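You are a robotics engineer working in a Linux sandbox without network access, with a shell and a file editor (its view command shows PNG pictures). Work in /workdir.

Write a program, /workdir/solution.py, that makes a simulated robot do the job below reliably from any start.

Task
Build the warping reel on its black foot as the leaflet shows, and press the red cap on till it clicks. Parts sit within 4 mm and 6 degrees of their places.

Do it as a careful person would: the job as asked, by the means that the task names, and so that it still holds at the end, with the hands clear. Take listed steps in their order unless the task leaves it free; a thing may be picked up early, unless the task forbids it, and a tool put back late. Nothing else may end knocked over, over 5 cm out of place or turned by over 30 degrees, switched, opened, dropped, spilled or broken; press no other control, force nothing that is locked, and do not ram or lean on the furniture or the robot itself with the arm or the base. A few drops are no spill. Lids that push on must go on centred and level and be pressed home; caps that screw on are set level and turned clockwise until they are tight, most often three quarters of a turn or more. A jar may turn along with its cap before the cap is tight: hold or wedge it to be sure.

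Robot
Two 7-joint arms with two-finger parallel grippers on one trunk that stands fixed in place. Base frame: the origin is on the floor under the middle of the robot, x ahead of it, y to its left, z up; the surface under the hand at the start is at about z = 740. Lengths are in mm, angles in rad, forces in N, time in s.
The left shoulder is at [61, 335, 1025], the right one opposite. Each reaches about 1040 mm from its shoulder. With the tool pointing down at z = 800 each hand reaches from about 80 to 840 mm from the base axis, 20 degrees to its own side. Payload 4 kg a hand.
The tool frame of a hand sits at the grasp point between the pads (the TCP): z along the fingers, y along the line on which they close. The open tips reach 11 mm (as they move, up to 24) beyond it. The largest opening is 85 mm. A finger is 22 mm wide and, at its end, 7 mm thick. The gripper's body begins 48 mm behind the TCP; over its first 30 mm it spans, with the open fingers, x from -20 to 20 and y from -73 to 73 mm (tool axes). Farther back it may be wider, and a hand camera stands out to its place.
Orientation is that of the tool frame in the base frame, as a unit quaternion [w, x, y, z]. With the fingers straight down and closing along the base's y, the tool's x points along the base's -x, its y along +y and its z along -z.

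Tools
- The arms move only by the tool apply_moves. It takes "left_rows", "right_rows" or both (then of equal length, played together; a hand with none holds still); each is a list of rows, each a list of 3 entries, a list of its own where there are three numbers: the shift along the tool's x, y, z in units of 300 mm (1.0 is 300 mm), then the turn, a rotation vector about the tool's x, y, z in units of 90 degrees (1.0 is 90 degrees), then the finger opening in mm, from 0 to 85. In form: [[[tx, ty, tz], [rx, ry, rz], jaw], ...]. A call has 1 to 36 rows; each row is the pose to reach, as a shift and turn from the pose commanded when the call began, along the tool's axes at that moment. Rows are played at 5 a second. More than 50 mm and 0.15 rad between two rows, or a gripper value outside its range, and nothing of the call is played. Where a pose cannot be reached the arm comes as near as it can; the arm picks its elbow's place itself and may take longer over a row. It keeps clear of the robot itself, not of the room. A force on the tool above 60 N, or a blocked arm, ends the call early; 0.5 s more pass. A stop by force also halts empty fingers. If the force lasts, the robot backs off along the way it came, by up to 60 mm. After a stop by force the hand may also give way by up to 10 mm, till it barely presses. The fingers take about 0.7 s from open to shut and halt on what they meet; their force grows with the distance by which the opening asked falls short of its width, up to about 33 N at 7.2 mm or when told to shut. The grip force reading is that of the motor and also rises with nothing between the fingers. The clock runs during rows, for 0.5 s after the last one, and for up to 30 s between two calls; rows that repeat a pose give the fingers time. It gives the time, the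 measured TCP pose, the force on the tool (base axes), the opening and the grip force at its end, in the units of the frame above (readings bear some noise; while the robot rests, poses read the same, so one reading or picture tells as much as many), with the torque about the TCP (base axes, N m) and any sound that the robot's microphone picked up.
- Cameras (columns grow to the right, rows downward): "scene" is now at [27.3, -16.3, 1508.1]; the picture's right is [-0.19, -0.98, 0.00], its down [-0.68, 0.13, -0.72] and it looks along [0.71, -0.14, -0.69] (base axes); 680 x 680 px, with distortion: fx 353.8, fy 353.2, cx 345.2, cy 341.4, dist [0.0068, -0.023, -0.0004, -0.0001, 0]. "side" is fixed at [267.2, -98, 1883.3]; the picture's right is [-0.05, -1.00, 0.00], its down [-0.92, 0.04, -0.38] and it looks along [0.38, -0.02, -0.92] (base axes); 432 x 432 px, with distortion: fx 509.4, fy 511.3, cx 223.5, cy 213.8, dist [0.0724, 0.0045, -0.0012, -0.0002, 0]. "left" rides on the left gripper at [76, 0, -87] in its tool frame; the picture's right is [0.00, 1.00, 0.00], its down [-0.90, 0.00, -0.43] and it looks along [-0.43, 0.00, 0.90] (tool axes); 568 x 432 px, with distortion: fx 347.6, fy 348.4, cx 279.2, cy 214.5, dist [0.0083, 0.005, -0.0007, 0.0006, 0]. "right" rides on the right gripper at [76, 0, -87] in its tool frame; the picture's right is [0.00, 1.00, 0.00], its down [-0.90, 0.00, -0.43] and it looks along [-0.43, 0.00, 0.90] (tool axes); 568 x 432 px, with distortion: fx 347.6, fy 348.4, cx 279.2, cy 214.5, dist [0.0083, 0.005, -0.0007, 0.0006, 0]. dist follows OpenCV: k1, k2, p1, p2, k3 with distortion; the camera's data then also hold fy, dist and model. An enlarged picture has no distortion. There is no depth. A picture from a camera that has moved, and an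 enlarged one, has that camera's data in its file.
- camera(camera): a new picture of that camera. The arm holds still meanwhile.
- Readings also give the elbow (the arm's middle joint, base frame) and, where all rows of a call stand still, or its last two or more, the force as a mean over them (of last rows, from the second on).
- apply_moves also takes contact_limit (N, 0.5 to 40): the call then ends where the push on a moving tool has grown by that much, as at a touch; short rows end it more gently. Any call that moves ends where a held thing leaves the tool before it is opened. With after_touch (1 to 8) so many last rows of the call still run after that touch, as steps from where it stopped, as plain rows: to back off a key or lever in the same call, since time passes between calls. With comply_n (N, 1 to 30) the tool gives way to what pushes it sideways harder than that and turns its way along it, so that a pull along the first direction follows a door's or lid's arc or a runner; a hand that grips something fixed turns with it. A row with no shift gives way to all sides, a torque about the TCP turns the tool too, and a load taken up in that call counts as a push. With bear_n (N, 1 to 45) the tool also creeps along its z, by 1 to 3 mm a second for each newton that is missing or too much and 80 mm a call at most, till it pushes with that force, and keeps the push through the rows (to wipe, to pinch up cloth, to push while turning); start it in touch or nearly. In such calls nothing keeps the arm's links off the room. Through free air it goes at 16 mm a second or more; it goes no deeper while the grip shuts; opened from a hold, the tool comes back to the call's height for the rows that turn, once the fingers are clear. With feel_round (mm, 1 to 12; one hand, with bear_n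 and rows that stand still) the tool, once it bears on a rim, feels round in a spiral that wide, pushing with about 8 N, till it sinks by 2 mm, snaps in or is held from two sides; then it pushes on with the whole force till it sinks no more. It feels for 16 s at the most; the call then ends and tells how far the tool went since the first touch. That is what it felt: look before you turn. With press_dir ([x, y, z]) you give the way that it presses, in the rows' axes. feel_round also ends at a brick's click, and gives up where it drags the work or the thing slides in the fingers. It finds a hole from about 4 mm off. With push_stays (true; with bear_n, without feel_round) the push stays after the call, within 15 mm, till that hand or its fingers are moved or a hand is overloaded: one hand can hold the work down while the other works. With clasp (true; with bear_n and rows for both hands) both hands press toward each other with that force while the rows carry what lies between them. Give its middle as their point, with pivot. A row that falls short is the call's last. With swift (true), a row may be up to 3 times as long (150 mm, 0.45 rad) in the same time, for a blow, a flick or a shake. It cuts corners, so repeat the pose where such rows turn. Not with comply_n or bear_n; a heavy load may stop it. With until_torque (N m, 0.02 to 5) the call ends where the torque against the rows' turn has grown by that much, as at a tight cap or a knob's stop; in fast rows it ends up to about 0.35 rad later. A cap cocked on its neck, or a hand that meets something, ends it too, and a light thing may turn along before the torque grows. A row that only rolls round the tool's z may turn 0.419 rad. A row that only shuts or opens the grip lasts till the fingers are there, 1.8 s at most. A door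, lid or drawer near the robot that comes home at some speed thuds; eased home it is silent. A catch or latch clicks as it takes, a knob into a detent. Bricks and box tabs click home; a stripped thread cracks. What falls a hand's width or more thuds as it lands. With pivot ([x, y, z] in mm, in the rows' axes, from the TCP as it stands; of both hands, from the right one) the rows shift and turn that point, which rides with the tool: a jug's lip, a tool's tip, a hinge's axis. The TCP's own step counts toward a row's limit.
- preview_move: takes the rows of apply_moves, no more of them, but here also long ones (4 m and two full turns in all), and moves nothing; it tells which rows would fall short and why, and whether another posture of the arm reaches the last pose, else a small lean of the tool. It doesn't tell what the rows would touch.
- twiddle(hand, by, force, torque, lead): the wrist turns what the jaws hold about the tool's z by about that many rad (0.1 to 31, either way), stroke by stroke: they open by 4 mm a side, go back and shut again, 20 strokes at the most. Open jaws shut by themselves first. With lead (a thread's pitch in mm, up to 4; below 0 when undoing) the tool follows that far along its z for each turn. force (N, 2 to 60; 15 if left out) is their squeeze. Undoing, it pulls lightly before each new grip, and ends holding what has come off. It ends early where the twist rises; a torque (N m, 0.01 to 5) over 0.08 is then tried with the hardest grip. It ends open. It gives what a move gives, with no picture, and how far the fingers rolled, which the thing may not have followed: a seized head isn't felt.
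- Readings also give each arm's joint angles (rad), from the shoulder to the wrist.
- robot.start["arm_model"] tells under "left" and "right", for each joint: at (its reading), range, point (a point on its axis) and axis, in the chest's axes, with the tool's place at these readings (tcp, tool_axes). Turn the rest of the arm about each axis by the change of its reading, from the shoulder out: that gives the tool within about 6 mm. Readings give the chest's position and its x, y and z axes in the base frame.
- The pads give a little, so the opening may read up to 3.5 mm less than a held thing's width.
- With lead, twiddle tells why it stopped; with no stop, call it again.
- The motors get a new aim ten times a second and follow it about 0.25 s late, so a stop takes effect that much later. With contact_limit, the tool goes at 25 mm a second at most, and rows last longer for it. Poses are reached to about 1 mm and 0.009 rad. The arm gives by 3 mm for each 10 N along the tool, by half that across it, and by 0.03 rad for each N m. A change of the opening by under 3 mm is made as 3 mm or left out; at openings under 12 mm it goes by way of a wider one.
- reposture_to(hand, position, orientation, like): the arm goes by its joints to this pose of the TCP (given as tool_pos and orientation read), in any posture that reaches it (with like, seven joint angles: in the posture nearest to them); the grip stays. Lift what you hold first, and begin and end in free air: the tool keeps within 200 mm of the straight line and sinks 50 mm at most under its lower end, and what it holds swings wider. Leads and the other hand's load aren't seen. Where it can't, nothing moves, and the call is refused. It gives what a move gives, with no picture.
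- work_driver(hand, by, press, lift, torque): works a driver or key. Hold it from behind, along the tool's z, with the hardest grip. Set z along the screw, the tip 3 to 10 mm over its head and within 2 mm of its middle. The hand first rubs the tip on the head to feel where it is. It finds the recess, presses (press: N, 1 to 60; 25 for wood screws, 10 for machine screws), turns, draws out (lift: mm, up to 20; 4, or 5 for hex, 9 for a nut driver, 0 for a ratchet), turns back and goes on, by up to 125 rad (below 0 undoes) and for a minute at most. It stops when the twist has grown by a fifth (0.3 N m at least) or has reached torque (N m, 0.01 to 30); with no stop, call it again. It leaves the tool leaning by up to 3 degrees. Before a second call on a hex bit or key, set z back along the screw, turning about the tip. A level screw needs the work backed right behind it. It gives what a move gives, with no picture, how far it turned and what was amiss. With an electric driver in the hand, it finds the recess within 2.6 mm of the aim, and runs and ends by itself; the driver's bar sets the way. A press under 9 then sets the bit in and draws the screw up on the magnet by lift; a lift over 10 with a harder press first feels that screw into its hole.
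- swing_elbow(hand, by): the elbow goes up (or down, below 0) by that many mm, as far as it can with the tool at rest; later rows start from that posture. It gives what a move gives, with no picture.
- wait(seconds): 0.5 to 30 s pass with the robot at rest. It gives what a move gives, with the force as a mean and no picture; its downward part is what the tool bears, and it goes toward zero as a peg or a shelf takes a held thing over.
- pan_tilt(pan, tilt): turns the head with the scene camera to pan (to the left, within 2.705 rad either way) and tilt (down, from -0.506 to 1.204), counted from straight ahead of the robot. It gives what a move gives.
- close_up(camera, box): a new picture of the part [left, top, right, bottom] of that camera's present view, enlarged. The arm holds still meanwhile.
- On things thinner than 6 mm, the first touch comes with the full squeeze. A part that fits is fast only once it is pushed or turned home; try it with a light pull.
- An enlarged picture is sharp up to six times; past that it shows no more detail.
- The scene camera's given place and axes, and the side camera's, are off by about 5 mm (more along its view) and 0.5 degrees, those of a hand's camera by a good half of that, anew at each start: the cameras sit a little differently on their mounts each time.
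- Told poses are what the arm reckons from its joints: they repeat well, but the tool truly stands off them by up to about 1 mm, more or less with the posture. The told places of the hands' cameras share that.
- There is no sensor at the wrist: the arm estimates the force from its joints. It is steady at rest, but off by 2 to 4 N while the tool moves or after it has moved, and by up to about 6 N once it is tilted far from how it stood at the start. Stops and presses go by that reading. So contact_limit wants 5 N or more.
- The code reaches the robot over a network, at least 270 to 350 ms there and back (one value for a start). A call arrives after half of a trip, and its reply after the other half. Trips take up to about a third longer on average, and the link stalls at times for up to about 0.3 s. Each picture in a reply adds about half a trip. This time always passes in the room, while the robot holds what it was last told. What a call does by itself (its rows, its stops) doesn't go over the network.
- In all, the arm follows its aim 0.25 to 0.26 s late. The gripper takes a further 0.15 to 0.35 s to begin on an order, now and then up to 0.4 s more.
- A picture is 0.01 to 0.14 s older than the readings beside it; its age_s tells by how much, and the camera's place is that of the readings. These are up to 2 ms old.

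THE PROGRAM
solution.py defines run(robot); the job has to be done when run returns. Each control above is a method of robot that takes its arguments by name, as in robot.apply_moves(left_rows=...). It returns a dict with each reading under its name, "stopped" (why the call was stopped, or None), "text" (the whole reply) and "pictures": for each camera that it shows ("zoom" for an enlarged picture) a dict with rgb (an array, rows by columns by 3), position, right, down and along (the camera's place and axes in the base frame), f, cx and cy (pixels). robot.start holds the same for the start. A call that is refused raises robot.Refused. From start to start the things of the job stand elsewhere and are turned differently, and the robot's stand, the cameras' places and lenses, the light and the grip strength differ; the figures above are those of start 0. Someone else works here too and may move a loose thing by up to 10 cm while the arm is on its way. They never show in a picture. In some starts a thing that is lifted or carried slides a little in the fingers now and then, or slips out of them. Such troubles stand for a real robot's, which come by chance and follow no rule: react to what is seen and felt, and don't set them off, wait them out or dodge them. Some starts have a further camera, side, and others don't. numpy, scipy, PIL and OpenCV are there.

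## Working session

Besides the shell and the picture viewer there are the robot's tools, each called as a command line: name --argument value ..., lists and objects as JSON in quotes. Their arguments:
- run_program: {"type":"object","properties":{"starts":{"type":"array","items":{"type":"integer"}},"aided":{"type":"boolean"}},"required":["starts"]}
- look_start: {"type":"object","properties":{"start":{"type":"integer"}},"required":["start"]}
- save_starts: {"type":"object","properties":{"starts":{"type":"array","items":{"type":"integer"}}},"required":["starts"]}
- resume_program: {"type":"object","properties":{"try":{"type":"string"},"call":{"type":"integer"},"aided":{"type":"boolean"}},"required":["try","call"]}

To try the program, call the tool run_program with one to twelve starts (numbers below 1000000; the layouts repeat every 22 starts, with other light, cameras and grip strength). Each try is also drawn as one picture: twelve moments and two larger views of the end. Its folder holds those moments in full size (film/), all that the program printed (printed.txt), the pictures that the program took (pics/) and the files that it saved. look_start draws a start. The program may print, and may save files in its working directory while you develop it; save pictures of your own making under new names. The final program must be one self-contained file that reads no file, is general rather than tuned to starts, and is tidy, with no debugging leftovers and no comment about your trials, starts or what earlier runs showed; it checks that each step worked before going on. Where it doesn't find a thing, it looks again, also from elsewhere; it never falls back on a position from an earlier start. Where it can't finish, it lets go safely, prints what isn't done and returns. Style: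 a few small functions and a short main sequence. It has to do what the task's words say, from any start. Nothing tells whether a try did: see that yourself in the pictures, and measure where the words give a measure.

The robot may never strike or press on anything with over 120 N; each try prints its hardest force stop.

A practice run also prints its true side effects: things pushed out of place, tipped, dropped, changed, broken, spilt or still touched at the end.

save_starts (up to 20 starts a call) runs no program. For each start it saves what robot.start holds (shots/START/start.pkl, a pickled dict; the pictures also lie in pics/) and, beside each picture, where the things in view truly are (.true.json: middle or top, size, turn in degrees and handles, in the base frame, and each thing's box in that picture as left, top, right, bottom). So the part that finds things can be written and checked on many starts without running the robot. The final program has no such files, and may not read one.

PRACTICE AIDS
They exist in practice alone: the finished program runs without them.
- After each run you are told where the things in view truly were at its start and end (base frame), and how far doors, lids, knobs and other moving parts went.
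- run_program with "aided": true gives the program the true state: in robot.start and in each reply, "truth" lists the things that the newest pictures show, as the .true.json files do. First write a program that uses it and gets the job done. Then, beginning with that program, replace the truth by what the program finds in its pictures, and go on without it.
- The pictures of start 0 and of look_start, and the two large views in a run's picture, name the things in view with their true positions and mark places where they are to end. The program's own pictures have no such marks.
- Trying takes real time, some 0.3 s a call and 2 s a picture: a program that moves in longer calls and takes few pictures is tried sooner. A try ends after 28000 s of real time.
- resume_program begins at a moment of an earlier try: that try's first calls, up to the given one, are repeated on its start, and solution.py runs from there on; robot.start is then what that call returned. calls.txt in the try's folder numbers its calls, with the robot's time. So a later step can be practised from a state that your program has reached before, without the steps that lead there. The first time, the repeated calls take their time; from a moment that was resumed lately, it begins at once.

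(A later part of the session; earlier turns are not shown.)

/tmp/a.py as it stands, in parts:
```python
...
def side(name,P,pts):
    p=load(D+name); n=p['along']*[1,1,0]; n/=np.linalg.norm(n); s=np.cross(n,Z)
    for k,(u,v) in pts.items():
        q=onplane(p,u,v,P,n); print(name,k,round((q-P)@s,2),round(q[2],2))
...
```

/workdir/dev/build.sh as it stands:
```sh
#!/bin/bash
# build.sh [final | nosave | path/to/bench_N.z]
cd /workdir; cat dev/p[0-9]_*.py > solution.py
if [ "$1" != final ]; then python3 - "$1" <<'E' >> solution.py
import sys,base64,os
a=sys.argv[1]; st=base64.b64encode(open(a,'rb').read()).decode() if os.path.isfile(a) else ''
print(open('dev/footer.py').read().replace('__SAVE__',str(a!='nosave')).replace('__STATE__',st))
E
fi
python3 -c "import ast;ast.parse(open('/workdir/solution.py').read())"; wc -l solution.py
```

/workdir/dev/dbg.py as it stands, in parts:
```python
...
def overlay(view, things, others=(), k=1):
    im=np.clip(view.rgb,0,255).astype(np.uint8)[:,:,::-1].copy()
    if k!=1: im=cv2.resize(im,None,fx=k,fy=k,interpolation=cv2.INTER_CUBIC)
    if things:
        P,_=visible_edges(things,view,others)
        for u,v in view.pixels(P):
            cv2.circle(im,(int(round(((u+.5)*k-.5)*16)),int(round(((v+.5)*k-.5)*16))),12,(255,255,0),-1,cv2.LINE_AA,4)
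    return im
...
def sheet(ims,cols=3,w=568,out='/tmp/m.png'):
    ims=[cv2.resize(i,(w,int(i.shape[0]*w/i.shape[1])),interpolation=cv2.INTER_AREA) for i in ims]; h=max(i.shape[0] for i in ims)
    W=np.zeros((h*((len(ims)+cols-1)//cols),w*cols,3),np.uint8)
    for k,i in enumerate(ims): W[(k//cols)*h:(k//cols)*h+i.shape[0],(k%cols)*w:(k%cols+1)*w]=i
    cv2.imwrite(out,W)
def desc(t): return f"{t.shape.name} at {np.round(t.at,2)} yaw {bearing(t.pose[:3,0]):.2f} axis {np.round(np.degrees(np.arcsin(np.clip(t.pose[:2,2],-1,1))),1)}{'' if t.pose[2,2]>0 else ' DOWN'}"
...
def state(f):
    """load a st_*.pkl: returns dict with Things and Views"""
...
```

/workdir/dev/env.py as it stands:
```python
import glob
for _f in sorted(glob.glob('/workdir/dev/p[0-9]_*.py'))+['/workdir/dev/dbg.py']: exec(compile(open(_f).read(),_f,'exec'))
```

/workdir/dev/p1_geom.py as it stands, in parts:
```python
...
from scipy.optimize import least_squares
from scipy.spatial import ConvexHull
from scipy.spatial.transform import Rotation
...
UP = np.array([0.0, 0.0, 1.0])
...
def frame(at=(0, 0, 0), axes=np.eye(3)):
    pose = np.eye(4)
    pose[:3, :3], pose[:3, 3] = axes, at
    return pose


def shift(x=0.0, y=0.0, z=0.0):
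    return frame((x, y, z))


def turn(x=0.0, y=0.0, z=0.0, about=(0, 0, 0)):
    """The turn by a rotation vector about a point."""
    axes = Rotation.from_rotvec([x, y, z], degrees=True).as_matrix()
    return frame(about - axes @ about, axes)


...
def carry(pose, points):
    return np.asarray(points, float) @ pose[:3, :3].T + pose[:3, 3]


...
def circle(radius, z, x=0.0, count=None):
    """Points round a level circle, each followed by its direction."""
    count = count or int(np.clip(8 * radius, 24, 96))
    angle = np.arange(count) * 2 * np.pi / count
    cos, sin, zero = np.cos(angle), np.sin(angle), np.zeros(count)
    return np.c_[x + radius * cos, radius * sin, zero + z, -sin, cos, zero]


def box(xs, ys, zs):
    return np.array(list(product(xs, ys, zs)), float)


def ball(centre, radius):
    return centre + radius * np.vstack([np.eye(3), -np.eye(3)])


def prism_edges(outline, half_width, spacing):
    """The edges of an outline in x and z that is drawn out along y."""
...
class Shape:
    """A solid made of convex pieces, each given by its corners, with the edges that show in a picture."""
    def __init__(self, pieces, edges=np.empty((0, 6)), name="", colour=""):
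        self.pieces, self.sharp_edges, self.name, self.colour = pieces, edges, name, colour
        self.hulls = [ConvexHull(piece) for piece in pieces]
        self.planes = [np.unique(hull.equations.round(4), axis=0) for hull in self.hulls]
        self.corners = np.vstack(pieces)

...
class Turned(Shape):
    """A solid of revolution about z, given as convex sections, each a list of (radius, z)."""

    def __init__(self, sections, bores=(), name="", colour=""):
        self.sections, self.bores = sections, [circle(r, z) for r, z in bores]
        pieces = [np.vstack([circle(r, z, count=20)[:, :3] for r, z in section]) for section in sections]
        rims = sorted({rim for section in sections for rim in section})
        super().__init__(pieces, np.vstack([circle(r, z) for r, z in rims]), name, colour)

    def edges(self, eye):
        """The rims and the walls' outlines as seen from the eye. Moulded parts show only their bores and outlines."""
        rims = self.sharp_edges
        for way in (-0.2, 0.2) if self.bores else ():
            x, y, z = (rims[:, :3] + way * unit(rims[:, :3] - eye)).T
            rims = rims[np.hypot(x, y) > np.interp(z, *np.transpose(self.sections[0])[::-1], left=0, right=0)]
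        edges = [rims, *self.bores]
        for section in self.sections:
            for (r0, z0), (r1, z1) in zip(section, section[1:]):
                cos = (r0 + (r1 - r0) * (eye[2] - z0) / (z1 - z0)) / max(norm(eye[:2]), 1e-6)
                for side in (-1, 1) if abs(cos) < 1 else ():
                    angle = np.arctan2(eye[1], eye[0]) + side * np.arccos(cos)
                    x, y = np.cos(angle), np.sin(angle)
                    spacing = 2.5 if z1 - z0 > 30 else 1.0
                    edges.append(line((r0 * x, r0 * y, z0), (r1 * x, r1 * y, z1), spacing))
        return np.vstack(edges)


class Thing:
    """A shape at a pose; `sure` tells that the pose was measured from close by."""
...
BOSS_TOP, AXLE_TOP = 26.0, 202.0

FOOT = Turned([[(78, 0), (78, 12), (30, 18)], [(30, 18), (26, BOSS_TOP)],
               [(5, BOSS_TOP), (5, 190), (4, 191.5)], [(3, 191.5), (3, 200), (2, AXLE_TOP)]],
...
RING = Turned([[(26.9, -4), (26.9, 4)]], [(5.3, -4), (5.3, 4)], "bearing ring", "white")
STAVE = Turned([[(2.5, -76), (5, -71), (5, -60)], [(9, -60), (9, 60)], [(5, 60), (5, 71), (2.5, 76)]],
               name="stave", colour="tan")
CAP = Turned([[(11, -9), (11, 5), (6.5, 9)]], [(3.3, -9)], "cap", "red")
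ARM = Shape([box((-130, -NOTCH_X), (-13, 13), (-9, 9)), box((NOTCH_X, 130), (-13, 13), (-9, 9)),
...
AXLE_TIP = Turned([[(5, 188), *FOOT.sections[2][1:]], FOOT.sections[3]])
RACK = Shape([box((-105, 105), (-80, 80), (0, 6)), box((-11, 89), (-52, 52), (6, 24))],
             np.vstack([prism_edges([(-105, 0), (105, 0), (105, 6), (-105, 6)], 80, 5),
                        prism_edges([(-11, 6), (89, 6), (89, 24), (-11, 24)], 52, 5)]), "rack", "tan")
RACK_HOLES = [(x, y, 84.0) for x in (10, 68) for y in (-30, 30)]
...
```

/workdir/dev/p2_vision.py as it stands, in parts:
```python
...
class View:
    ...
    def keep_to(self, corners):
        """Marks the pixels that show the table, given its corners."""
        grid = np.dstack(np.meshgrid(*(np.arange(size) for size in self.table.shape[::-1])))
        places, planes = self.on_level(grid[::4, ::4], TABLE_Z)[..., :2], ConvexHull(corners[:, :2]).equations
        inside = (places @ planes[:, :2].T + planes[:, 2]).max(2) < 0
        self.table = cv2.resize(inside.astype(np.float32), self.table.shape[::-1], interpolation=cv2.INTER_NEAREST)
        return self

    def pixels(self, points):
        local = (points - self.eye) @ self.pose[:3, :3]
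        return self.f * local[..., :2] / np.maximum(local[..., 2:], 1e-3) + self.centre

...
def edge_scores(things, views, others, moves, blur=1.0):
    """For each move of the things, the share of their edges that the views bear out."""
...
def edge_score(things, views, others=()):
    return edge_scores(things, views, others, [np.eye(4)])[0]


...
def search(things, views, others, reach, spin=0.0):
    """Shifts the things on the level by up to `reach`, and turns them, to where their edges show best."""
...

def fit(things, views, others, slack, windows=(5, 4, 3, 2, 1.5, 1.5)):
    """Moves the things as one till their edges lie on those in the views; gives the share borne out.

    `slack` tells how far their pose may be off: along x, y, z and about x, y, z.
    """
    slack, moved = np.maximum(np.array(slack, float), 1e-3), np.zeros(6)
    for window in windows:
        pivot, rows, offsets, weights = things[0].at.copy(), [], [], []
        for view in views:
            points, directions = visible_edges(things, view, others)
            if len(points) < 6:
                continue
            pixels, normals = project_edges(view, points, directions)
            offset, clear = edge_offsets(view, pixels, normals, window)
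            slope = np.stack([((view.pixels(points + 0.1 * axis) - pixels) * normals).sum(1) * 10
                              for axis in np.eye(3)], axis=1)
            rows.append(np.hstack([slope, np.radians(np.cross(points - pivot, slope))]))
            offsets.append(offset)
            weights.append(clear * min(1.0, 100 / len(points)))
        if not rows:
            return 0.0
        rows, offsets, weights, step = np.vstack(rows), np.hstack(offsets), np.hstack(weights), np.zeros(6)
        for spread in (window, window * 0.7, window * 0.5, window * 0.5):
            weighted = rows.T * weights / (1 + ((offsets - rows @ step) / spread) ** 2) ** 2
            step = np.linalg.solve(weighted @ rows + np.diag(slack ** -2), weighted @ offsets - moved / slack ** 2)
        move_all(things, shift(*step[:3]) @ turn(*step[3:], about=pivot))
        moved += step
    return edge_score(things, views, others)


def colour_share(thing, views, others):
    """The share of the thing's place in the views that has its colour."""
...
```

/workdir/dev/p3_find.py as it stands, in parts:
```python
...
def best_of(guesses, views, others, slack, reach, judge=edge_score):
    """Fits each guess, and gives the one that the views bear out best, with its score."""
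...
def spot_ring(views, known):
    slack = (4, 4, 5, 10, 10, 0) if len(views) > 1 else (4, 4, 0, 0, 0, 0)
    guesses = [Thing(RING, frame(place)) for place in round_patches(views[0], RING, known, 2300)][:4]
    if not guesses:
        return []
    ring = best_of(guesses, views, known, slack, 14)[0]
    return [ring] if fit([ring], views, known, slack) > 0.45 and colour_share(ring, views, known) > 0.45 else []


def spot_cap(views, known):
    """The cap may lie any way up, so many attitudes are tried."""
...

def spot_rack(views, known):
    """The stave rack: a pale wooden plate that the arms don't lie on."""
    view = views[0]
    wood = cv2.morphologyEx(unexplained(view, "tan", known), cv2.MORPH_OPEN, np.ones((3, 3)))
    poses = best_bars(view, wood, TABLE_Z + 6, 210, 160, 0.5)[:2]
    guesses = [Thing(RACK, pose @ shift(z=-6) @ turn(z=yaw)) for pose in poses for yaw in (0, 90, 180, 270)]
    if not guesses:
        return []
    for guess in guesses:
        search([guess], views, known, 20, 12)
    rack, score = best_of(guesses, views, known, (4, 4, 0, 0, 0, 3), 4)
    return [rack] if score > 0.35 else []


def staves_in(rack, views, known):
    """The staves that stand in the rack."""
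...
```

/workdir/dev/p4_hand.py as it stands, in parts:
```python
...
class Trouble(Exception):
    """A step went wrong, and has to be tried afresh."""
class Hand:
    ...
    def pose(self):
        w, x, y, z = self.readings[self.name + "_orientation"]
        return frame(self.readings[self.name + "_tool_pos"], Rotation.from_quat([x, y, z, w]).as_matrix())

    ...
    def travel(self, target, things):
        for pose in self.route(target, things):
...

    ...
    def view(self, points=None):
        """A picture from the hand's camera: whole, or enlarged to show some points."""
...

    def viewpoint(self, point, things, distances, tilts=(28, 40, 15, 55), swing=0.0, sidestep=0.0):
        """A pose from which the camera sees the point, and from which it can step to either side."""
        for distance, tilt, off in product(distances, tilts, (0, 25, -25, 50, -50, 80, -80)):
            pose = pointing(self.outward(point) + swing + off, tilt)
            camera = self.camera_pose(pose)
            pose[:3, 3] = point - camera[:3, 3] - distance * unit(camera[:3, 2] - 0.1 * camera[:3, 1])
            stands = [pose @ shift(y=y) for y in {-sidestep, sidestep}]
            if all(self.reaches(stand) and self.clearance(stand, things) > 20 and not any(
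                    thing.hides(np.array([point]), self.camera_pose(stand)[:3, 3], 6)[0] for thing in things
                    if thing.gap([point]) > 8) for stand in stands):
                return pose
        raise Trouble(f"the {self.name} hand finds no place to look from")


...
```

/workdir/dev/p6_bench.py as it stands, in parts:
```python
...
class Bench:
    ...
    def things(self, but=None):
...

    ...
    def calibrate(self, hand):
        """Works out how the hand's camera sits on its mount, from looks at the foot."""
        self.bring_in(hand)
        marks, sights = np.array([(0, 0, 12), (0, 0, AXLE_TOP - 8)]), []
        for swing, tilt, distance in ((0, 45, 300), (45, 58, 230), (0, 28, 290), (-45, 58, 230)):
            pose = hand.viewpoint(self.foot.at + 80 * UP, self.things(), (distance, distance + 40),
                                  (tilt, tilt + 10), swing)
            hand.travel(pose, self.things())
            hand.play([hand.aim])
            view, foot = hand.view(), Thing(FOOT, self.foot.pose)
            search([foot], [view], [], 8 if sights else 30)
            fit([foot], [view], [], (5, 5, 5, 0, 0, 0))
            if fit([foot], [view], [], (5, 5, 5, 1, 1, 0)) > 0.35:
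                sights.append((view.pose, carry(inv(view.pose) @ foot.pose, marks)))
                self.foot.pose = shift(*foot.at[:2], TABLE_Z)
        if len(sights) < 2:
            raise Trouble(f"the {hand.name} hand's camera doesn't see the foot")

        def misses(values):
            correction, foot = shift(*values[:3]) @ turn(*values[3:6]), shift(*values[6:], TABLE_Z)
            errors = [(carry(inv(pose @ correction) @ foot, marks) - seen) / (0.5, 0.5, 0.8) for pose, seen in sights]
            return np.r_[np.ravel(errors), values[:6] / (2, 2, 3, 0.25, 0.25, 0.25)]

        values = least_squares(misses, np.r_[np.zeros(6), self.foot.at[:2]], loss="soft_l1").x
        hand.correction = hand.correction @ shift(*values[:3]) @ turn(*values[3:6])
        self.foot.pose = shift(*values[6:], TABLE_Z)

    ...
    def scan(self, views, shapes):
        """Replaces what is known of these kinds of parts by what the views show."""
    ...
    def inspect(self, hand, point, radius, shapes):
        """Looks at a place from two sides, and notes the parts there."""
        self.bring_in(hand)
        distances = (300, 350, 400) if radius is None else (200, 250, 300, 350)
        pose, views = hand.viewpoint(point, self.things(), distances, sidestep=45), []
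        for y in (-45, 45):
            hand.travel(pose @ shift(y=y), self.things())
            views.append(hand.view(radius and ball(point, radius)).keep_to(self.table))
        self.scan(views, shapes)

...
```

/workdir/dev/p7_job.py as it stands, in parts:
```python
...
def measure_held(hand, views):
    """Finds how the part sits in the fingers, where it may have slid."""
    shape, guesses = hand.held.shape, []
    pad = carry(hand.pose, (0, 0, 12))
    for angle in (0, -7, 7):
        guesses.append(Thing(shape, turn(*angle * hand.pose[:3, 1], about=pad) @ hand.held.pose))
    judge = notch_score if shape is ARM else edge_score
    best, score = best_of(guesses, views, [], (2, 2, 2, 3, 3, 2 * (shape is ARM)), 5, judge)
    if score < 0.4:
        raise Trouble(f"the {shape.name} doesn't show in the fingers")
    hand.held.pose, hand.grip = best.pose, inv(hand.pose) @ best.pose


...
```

View /tmp/m.png

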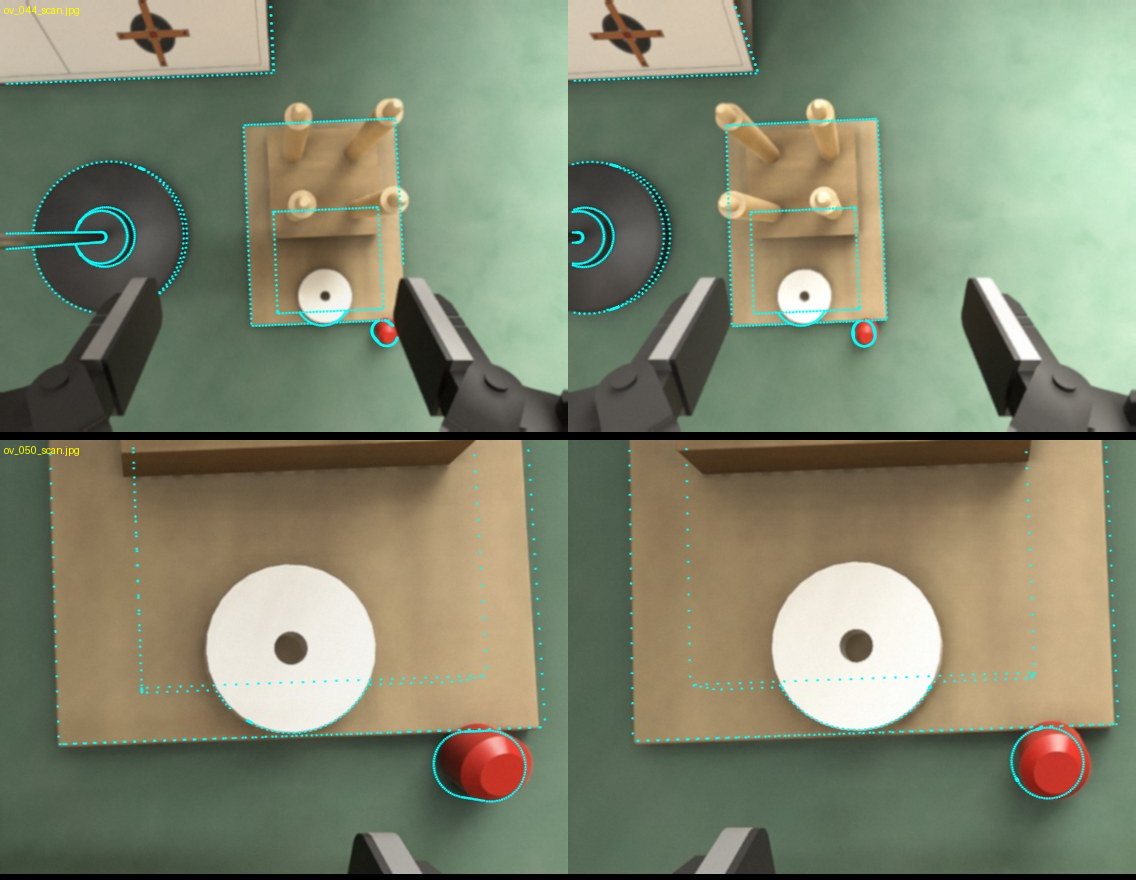

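```bash
cd /workdir/dev && cat > ed.py <<'EOF'
def sub(f,a,b,n=1):
    f='/workdir/dev/'+f; s=open(f).read(); assert s.count(a)>=1,(f,a); assert n!=1 or s.count(a)==1,('many',f,a); open(f,'w').write(s.replace(a,b))
def block(f,start,end,new):
    f='/workdir/dev/'+f; s=open(f).read(); a=s.index(start); b=s.index(end,a+1) if end else len(s); open(f,'w').write(s[:a]+new+s[b:])
EOF
python3 - <<'EOF'
exec(open('/workdir/dev/ed.py').read())
block('p1_geom.py','    def __init__(self, sections, bores=()','        for section in self.sections:\n            for (r0','''    def __init__(self, sections, bores=(), name="", colour=""):
        self.sections = sections
        pieces = [np.vstack([circle(r, z, count=20)[:, :3] for r, z in section]) for section in sections]
        rims = sorted({rim for section in sections for rim in section} | set(bores))
        super().__init__(pieces, np.vstack([circle(r, z) for r, z in rims]), name, colour)

    def edges(self, eye):
        """The rims, and the outlines of the walls as seen from the eye."""
        edges = [self.sharp_edges]
''')
sub('p1_geom.py','from scipy.spatial import ConvexHull','from scipy.spatial import ConvexHull, KDTree')
sub('p2_vision.py','''def fit(things,''','''def uncontested(pixels, normals, offsets):
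    """Which edge points have found an edge that no other edge of the shape lies clearly nearer to."""
    found = pixels + offsets[:, None] * normals
    near = KDTree(pixels).query(found, 6)[1]
    rivals = np.abs(((found[:, None] - pixels[near]) * normals[near]).sum(2))
    alike = np.abs((normals[near] * normals[:, None]).sum(2)) > 0.9
    return ~(alike & (rivals < np.abs(offsets)[:, None] - 1)).any(1)


def fit(things,''')
sub('p2_vision.py','weights.append(clear * min(','weights.append(clear * uncontested(pixels, normals, offset) * min(')
EOF
cat > /tmp/t5.py <<'EOF'
exec(open('/workdir/dev/env.py').read())
for n in (63,67,71,75):
    d=state(f'/workdir/runs/005_start0/st_0{n}_held.pkl'); h=d['held']['right']; views=d['views']; hp=d['hands']['right'][0]
    print(n,desc(h))
    for a in (0,-7,7):
        g=Thing(RING,turn(*a*hp[:3,1],about=carry(hp,(0,0,12)))@h.pose); search([g],views,[],5); s=fit([g],views,[],(2,2,2,3,3,0)); print('  ',a,desc(g),round(s,3))
d=state('/workdir/runs/005_start0/st_045_scan.pkl'); print([desc(t) for t in spot_ring(d['views'],d['fixed'])])
d=state('/workdir/runs/005_start0/st_049_take.pkl'); g=d['thing']; print(desc(g)); print(fit([g],d['views'],d['fixed'],(2,2,2,5,5,0)),desc(g))
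d=state('/workdir/runs/006_start0/st_050_scan.pkl'); V=d['views']; print([desc(t) for t in spot_ring(V,[d['foot']])])
cap=spot_cap(V,[d['foot']])[0]; print(desc(cap))
def tune(make,p,pose,views,others,slack,step,rounds=3):
    def sc(p):
        t=Thing(make(*p),pose.copy()); fit([t],views,others,slack); return edge_score([t],views,others),t
    p=list(p); best,t=sc(p)
    for r in range(rounds):
        for k in range(len(p)):
            for dlt in (step,-step,2*step,-2*step,4*step,-4*step):
                q=list(p); q[k]+=dlt; s,u=sc(q)
                if s>best: best,p,t=s,q,u
        step/=2
    print(np.round(p,2),round(best,3),desc(t)); return t
c=tune(lambda r,z,rt:Turned([[(r,-9),(r,z),(rt,9)]],[],'cap','red'),(11,5,6.5),cap.pose,V,[],(1,1,1,5,5,0),0.4)
def rack(x0,x1,h): return Shape([box((-105, 105), (-80, 80), (0, 6)), box((x0, x1), (-h, h), (6, 24))], np.vstack([prism_edges([(-105, 0), (105, 0), (105, 6), (-105, 6)], 80, 5), prism_edges([(x0, 6), (x1, 6), (x1, 24), (x0, 24)], h, 5)]), "rack", "tan")
V2=state('/workdir/runs/005_start0/st_045_scan.pkl')['views']
r=tune(rack,(-11,89,52),shift(699,-360,740),V+V2,[],(2,2,0.5,0,0,1),1.0)
FV=[state(f)['views'][0] for f in sorted(glob.glob('/workdir/runs/006_start0/st_*calibrate.pkl'))]
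for v in FV[::2]:
    f=tune(lambda z0,r1,z1,r2,z2:Turned([[(78, 0), (78, z0), (r1, z1)], [(r1, z1), (r2, z2)],[(5, z2), (5, 190), (4, 191.5)], [(3, 191.5), (3, 200), (2, AXLE_TOP)]],name="foot"),(12,30,18,26,26),shift(693,-137,740),[v],[],(5,5,5,0,0,0),0.6,2)
sheet([overlay(v,[c,r]) for v in V]+[overlay(FV[2],[f],k=2)[200:700,200:900]],2,760)
EOF
python3 /tmp/t5.py
```

```text
63 bearing ring at [ 683.11 -100.78  959.69] yaw 29.82 axis [ 0. -0.]
   0 bearing ring at [ 683.32 -101.01  958.68] yaw 29.87 axis [-2.7 -0.5] 0.926
   -7 bearing ring at [ 683.26 -101.12  958.47] yaw 29.81 axis [-1.3  1.3] 0.875
   7 bearing ring at [ 683.56 -100.93  958.58] yaw 29.92 axis [-6.4 -1.8] 0.937
67 bearing ring at [682.4  -99.5  959.33] yaw 29.88 axis [ 0.2 -0.1]
   0 bearing ring at [682.63 -99.98 958.49] yaw 29.88 axis [-2.1 -0.7] 0.933
   -7 bearing ring at [ 682.41 -100.17  958.42] yaw 29.71 axis [1.6 2.6] 0.902
   7 bearing ring at [682.64 -99.98 958.44] yaw 29.90 axis [-2.4 -0.8] 0.934
71 bearing ring at [ 682.85 -100.35  958.85] yaw 29.79 axis [-0.1  0. ]
   0 bearing ring at [ 682.64 -100.17  958.92] yaw 29.80 axis [0.2 0.3] 0.936
   -7 bearing ring at [ 682.42 -100.33  958.78] yaw 29.68 axis [4.  2.9] 0.902
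   7 bearing ring at [ 682.65 -100.17  958.87] yaw 29.79 axis [-0.1  0.2] 0.936
75 bearing ring at [ 702.91 -173.74  959.46] yaw 29.95 axis [0.  0.2]
   0 bearing ring at [ 702.8  -173.87  959.42] yaw 29.95 axis [ 0.3 -0. ] 0.933
   -7 bearing ring at [ 702.57 -174.06  959.36] yaw 29.84 axis [4.1 3. ] 0.901
   7 bearing ring at [ 702.81 -173.87  959.37] yaw 29.93 axis [ 0.  -0.1] 0.933
['bearing ring at [ 622.78 -357.36  750.18] yaw 0.12 axis [ 7.1 -2. ]']
bearing ring at [ 623.1  -357.13  749.9 ] yaw 0.11 axis [ 6.8 -1.9]
0.9317125323906532 bearing ring at [ 623.06 -357.11  748.52] yaw 0.03 axis [ 3. -1.]
['bearing ring at [ 622.57 -356.44  749.13] yaw 0.00 axis [-1.3 -0. ]']
cap at [ 583.23 -418.29  750.45] yaw 179.96 axis [-18.1   0.5]
[11.   4.5  6.8] 0.824 cap at [ 583.09 -418.24  750.98] yaw -180.00 axis [-18.8   0.6]
[-14.5   88.    54.75] 0.717 rack at [ 698.79 -359.63  737.81] yaw 0.03 axis [-0. -0.]
[11.7 30.  14.7 26.6 26.3] 0.751 foot at [ 692.69 -136.84  741.62] yaw -0.00 axis [0. 0.]
[13.8 26.4 20.7 26.  26.9] 0.849 foot at [ 693.49 -136.84  742.33] yaw 0.00 axis [0. 0.]
[12.9 28.8 12.9 26.6 27.5] 0.698 foot at [ 692.12 -137.3   736.41] yaw 0.00 axis [-0.  0.]
[18.3 26.7 23.7 26.6 30.5] 0.84 foot at [ 691.89 -137.67  733.26] yaw -0.00 axis [0. 0.]
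```

View /tmp/m.png

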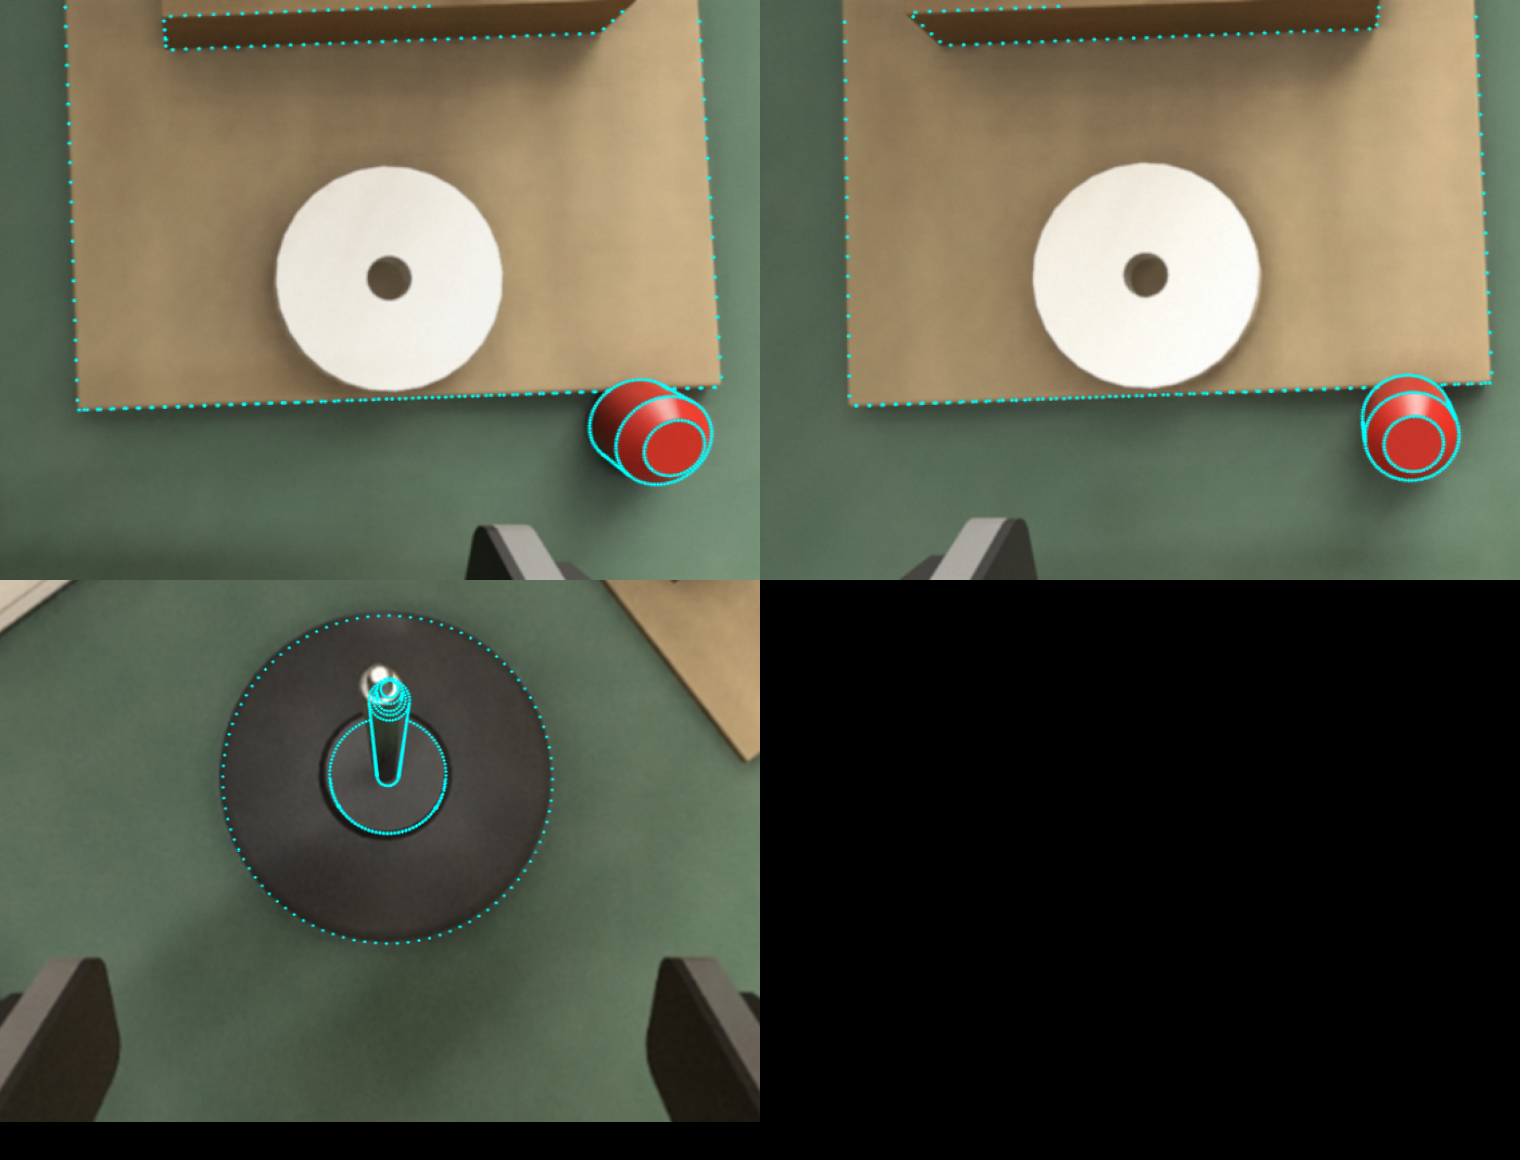

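```bash
cd /workdir/dev && cat > /tmp/t6.py <<'EOF'
exec(open('/workdir/dev/env.py').read())
ims=[]
for f in sorted(glob.glob('/workdir/runs/006_start0/st_*calibrate.pkl'))[1::2]:
    d=state(f); v=d['views'][0]; t=d['thing']; v.rgb=255*(v.rgb/255)**0.55
    c=v.pixels(t.at+40*UP)*3; im=overlay(v,[t],k=3); x,y=int(c[0]),int(c[1])
    ims.append(im[max(y-420,0):y+480,x-380:x+380])
sheet(ims,2,760)
EOF
python3 /tmp/t6.py
```

```text
(no output)
```

View /tmp/m.png

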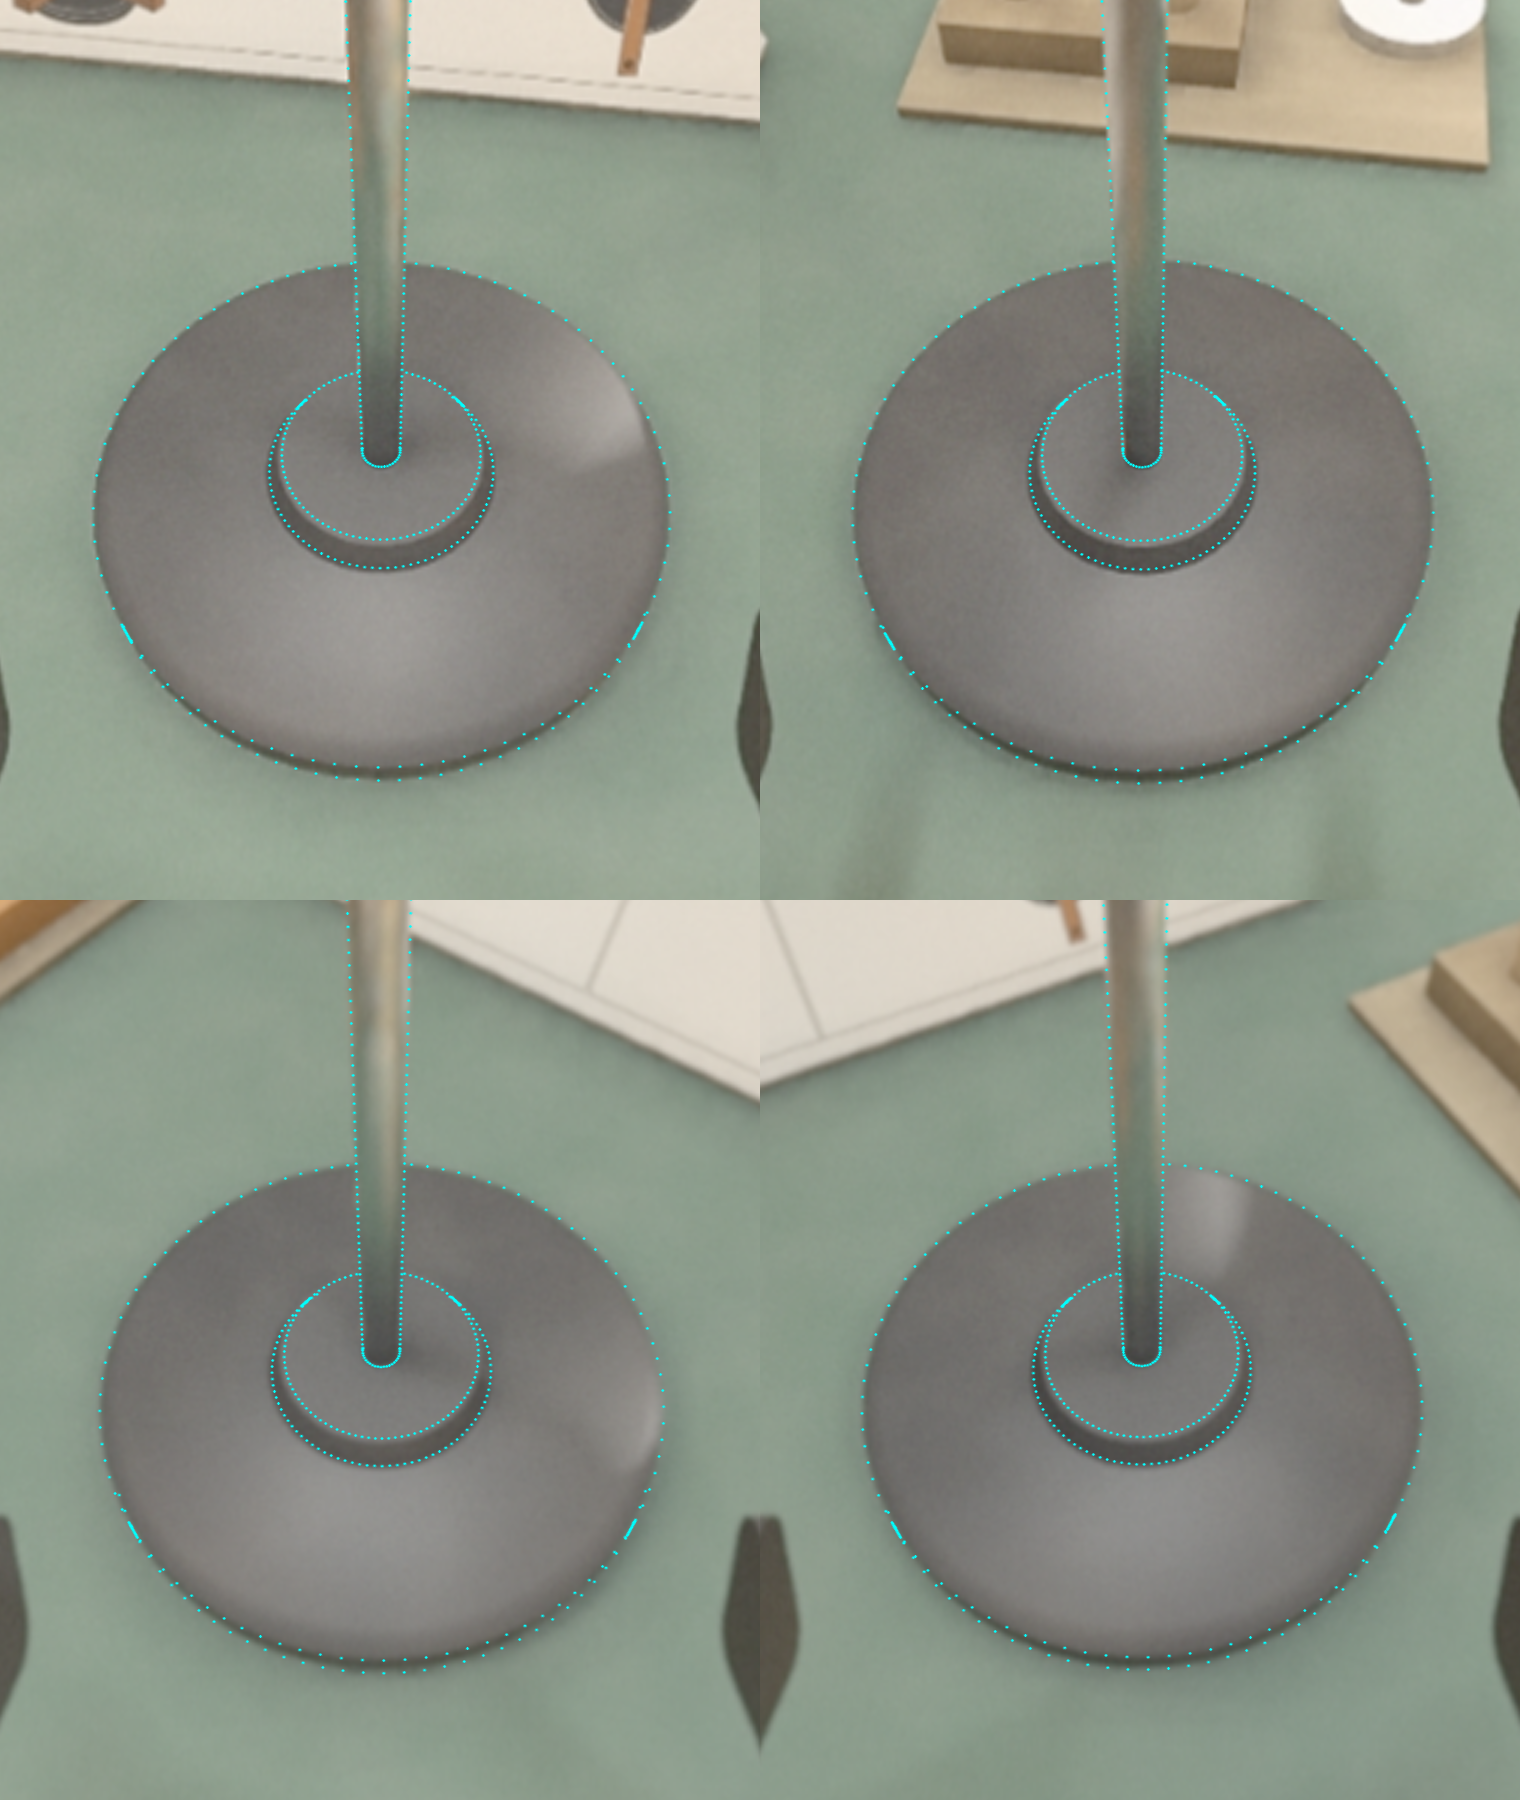

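```bash
cd /workdir/dev && python3 - <<'EOF'
exec(open('/workdir/dev/ed.py').read())
sub('p1_geom.py','[[(78, 0), (78, 12), (30, 18)], [(30, 18), (26, BOSS_TOP)],','[[(78, 0), (78, 11), (30.3, 18)], [(30.3, 18), (27, BOSS_TOP)],')
sub('p1_geom.py','(11, 5), (6.5, 9)','(11, 4.6), (6.8, 9)')
sub('p1_geom.py','box((-11, 89), (-52, 52), (6, 24))','box((-15, 93), (-55, 55), (6, 24))')
sub('p1_geom.py','[(-11, 6), (89, 6), (89, 24), (-11, 24)], 52, 5)','[(-15, 6), (93, 6), (93, 24), (-15, 24)], 55, 5)')
sub('p3_find.py','''    ring = best_of(guesses, views, known, slack, 14)[0]
    return [ring] if fit([ring], views, known, slack) > 0.45 and colour_share(ring, views, known) > 0.45 else []
''','''    ring, score = best_of(guesses, views, known, slack, 14)
    if len(views) > 1:
        leans = [turn(x, y, about=ring.at) for x, y in ((0, 0), (10, 0), (-10, 0), (0, 10), (0, -10))]
        ring, score = best_of([Thing(RING, lean @ frame(ring.at)) for lean in leans], views, known, slack, 2)
    return [ring] if score > 0.45 and colour_share(ring, views, known) > 0.45 else []
''')
sub('p3_find.py','''def spot_rack(views, known):''','''def rack_score(racks, views, others):
    """Like the edge score, with something added for staves that stand in the rack's holes."""
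    staves = [Thing(STAVE, racks[0].pose @ shift(*hole)) for hole in RACK_HOLES]
    return edge_score(racks, views, others) + edge_scores(staves, views, [*racks, *others], [np.eye(4)], 2.0)[0] / 3


def spot_rack(views, known):''')
sub('p3_find.py','''(4, 4, 0, 0, 0, 3), 4)
    return [rack] if score > 0.35''','''(4, 4, 0, 0, 0, 3), 4, rack_score)
    return [rack] if score > 0.45''')
sub('p4_hand.py','stands = [pose @ shift(y=y) for y in {-sidestep, sidestep}]','stands = [pose @ shift(y=y * distance) for y in {-sidestep, sidestep}]')
sub('p4_hand.py','                return pose\n        raise Trouble(f"the {self.name} hand finds','                return sorted(stands, key=lambda stand: norm(stand[:3, 3] - self.aim[:3, 3]))\n        raise Trouble(f"the {self.name} hand finds')
sub('p4_hand.py','''    def viewpoint(self''','''    def viewpoints(self''')
sub('p4_hand.py','''"""A pose from which the camera sees the point, and from which it can step to either side."""''','''"""A pose from which the camera sees the point, or two that lie a share of the distance to either side."""''')
sub('p6_bench.py','''            pose = hand.viewpoint(self.foot.at + 80 * UP, self.things(), (distance, distance + 40),
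                                  (tilt, tilt + 10), swing)''','''            pose = hand.viewpoints(self.foot.at + 80 * UP, self.things(), (distance, distance + 40),
                                   (tilt, tilt + 10), swing)[0]''')
block('p6_bench.py','        pose, views = hand.viewpoint(point','        self.scan(views, shapes)','''        views = []
        for pose in hand.viewpoints(point, self.things(), distances, sidestep=0.4 if radius else 0.25):
            hand.travel(pose, self.things())
            views.append(hand.view(radius and ball(point, radius)).keep_to(self.table))
''')
sub('p7_job.py','for angle in (0, -7, 7):','for angle in (0, -5, 5, -10, 10):')
EOF
cat > /tmp/t5.py <<'EOF'
exec(open('/workdir/dev/env.py').read())
for f in ('005_start0/st_045','006_start0/st_044','006_start0/st_009'):
    d=state(f'/workdir/runs/{f}_scan.pkl'); V=d['views']; K=[d['foot'],d['leaflet']]+[t for t in d['loose'] if t.shape is not STAVE]
    r=spot_rack(V,K)[0]; print(desc(r),rack_score([r],V,K),rack_score([Thing(RACK,r.pose@turn(z=180))],V,K)); print([desc(s) for s in staves_in(r,V,K)])
d=state('/workdir/runs/005_start0/st_045_scan.pkl'); print([desc(t) for t in spot_ring(d['views'],d['fixed'])])
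d=state('/workdir/runs/006_start0/st_050_scan.pkl'); V=d['views']; print([desc(t) for t in spot_ring(V,[d['foot']])])
EOF
python3 /tmp/t5.py; cd ..; dev/build.sh
```

```text
rack at [ 698.99 -360.53  740.  ] yaw -0.10 axis [0. 0.] 0.8765343908829757 0.565754610132521
['stave at [ 708.24 -390.85  823.05] yaw -0.10 axis [0.6 0.4]', 'stave at [ 709.06 -330.67  823.04] yaw -0.10 axis [-0.1  0.2]', 'stave at [ 767.12 -390.76  823.05] yaw -0.10 axis [-0.4  0.4]', 'stave at [ 767.13 -330.91  822.92] yaw -0.10 axis [-0.3  0.4]']
rack at [ 699.25 -360.28  740.  ] yaw -0.02 axis [-0.  0.] 0.882311941158657 0.5950348660977719
['stave at [ 709.34 -390.23  823.57] yaw -0.02 axis [-0.5  0.2]', 'stave at [ 709.01 -330.39  823.45] yaw -0.02 axis [-0.3  0.3]', 'stave at [ 766.86 -390.47  823.46] yaw -0.02 axis [-0.1  0.4]', 'stave at [ 767.12 -330.49  823.46] yaw -0.02 axis [-0.3  0.3]']
rack at [ 690.25 -363.58  740.  ] yaw -0.23 axis [ 0. -0.] 0.9585410623666302 0.6215345670984992
['stave at [ 700.8  -392.54  824.05] yaw -0.23 axis [0.2 0.2]', 'stave at [ 700.76 -332.73  823.99] yaw -0.23 axis [0.4 0.3]', 'stave at [ 758.64 -393.18  824.2 ] yaw -0.23 axis [0.5 0. ]', 'stave at [ 758.33 -333.31  823.65] yaw -0.23 axis [-0.2  0.4]']
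['bearing ring at [ 622.77 -357.35  750.17] yaw 0.27 axis [ 7.7 -1.8]']
['bearing ring at [ 622.57 -356.44  749.13] yaw 0.13 axis [-1.2 -0.1]']
1393 solution.py
```

run_program --starts '[0]' --aided true

```text
start 0: the program ran to its end; ended at 252 s after 131 calls; force stops 0; side effects: none; picture: runs/007_start0/film.png
truly, at the start (base frame, mm): reel foot middle [694.0, -137.0, 841.0], turned -45.0 degrees; cross arm middle [712.0, 102.0, 755.0], turned 1.0 degrees; cross arm middle [711.0, 158.0, 755.0], turned 1.0 degrees; cross arm middle [710.0, 214.0, 755.0], turned 1.0 degrees; cross arm middle [709.0, 270.0, 755.0], turned 1.0 degrees; reel stave middle [710.0, -330.0, 824.0], turned -90.0 degrees; reel stave middle [710.0, -390.0, 824.0], turned -90.0 degrees; reel stave middle [768.0, -330.0, 824.0], turned -90.0 degrees; reel stave middle [768.0, -390.0, 824.0], turned -90.0 degrees; white bearing ring middle [624.0, -357.0, 750.0], turned 104.0 degrees; red end cap middle [585.0, -419.0, 752.0], turned -33.0 degrees; arm board middle [710.0, 186.0, 743.0], turned -89.0 degrees
truly, at the end (base frame, mm): reel foot middle [694.0, -137.0, 841.0], turned -45.0 degrees; cross arm middle [695.0, -137.0, 783.0], turned -80.0 degrees; cross arm middle [711.0, 158.0, 755.0], turned 1.0 degrees; cross arm middle [710.0, 214.0, 755.0], turned 1.0 degrees; cross arm middle [709.0, 270.0, 755.0], turned 1.0 degrees; reel stave middle [710.0, -330.0, 824.0], turned -90.0 degrees; reel stave middle [710.0, -390.0, 824.0], turned -90.0 degrees; reel stave middle [768.0, -330.0, 824.0], turned -90.0 degrees; reel stave middle [768.0, -390.0, 824.0], turned -90.0 degrees; white bearing ring middle [694.0, -137.0, 770.0], turned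 119.0 degrees; red end cap middle [585.0, -419.0, 752.0], turned -33.0 degrees; blue towel middle [640.0, 467.0, 766.0], its own corners [[584.0, 380.0, 749.0], [617.0, 435.0, 741.0], [675.0, 550.0, 741.0], [580.0, 430.0, 754.0]], 16% lying open
ean [-0.0, -0.6] at [614.7, -356.3, 765.7] head -0 tilt 55
[112s #54]    fit take bearing ring [623.3, -356.3, 748.9] yaw -0.1 lean [0.0, -0.4] 0.94
[128s #64] took right 52.5 at [615.1, -357.1, 811.3] head 0 tilt 55 [0.4, 0.967, 0.689, 2.349, 0.377, -1.126, -0.623]
[133s #69] held bearing ring [637.9, -150.9, 959.0] yaw 15.0 lean [-0.8, 0.1] moved [ 0.3  0.1 -0.3] [-0.1 -0.7  0. ] 0.94
[133s #69]    fit follow_reel foot [693.4, -136.5, 740.0] yaw -0.0 lean [-0.0, 0.0] 0.64
[133s #69]    fit measure_seat x [692.9, -136.7, 740.0] yaw -0.0 lean [-0.0, -0.0] 0.56
[133s #69] seat [ 692.9 -136.7  770. ] at [629.7, -153.2, 976.7] head 15 tilt 55 [0.813, 0.449, 0.648, 2.149, 0.499, -0.401, -0.656]
[141s #75] over: off [ -0.5   0.2 183.2]
[157s #80] lowered: left -0.6 off [ 0.  -0.  -0.6] [2.6, 1.0, 1.3]
[160s #83]    fit check_seated bearing ring [692.7, -136.7, 768.7] yaw 15.0 lean [0.0, -0.1] 0.91
[162s #84] SAVED 1 built
[181s #94] scan 2 ['cross arm']
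[181s #94]       cross arm [710.5, 156.6, 753.6] yaw 0.9 lean [-0.3, -1.7] DOWN True 0.9
[181s #94]       cross arm [710.9, 101.4, 754.6] yaw 0.8 lean [0.5, 0.5] True 0.87
[181s #94]       cross arm [708.6, 268.8, 753.7] yaw 0.9 lean [-0.3, 0.3] DOWN True 0.87
[181s #94]       cross arm [749.0, 213.7, 754.1] yaw 0.9 lean [-0.2, 0.5] DOWN True 0.58
[181s #94] TAKE cross arm [710.9, 101.4, 754.6] yaw 0.8 lean [0.5, 0.5] at [657.7, 100.8, 773.1] head 1 tilt 34
[190s #98]    fit take cross arm [711.5, 101.3, 754.3] yaw 1.0 lean [0.5, 0.4] 0.87
[204s #107] took left 26.1 at [659.0, 99.9, 817.5] head 1 tilt 34 [0.714, 0.794, 0.339, 1.735, 0.478, 0.129, -1.021]
[211s #112] held cross arm [724.1, -131.7, 965.6] yaw -79.8 lean [-0.5, 0.0] moved [ 0.2 -0.8 -1.5] [ 0.1 -0.4  0.3] 0.89
[211s #112]    fit follow_reel foot [694.1, -138.1, 740.0] yaw 0.0 lean [0.0, 0.0] 0.79
[211s #112]    fit measure_seat x [694.2, -138.1, 740.0] yaw 0.0 lean [0.0, 0.0] 0.69
[211s #112] seat [ 694.2 -138.1  783. ] at [714.5, -78.9, 984.6] head -80 tilt 35 [0.124, 1.141, -1.073, 0.62, 0.506, 1.208, 0.792]
[220s #118] over: off [ -0.2  -0.4 175.5]
[234s #123] lowered: left 0.3 off [ 0.3 -0.6  0.3] [-0.6, 2.2, -2.2]
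[238s #126]    fit check_seated cross arm [694.8, -138.8, 781.3] yaw -79.8 lean [-0.3, 0.2] 0.86
[240s #127] SAVED 2 built
the cross arm can't be taken as it lies
the cross arm can't be taken as it lies
the cross arm can't be taken as it lies
the cross arm can't be taken as it lies
not done: cross arm
[252s #131] END wall 335 cpu 16
```

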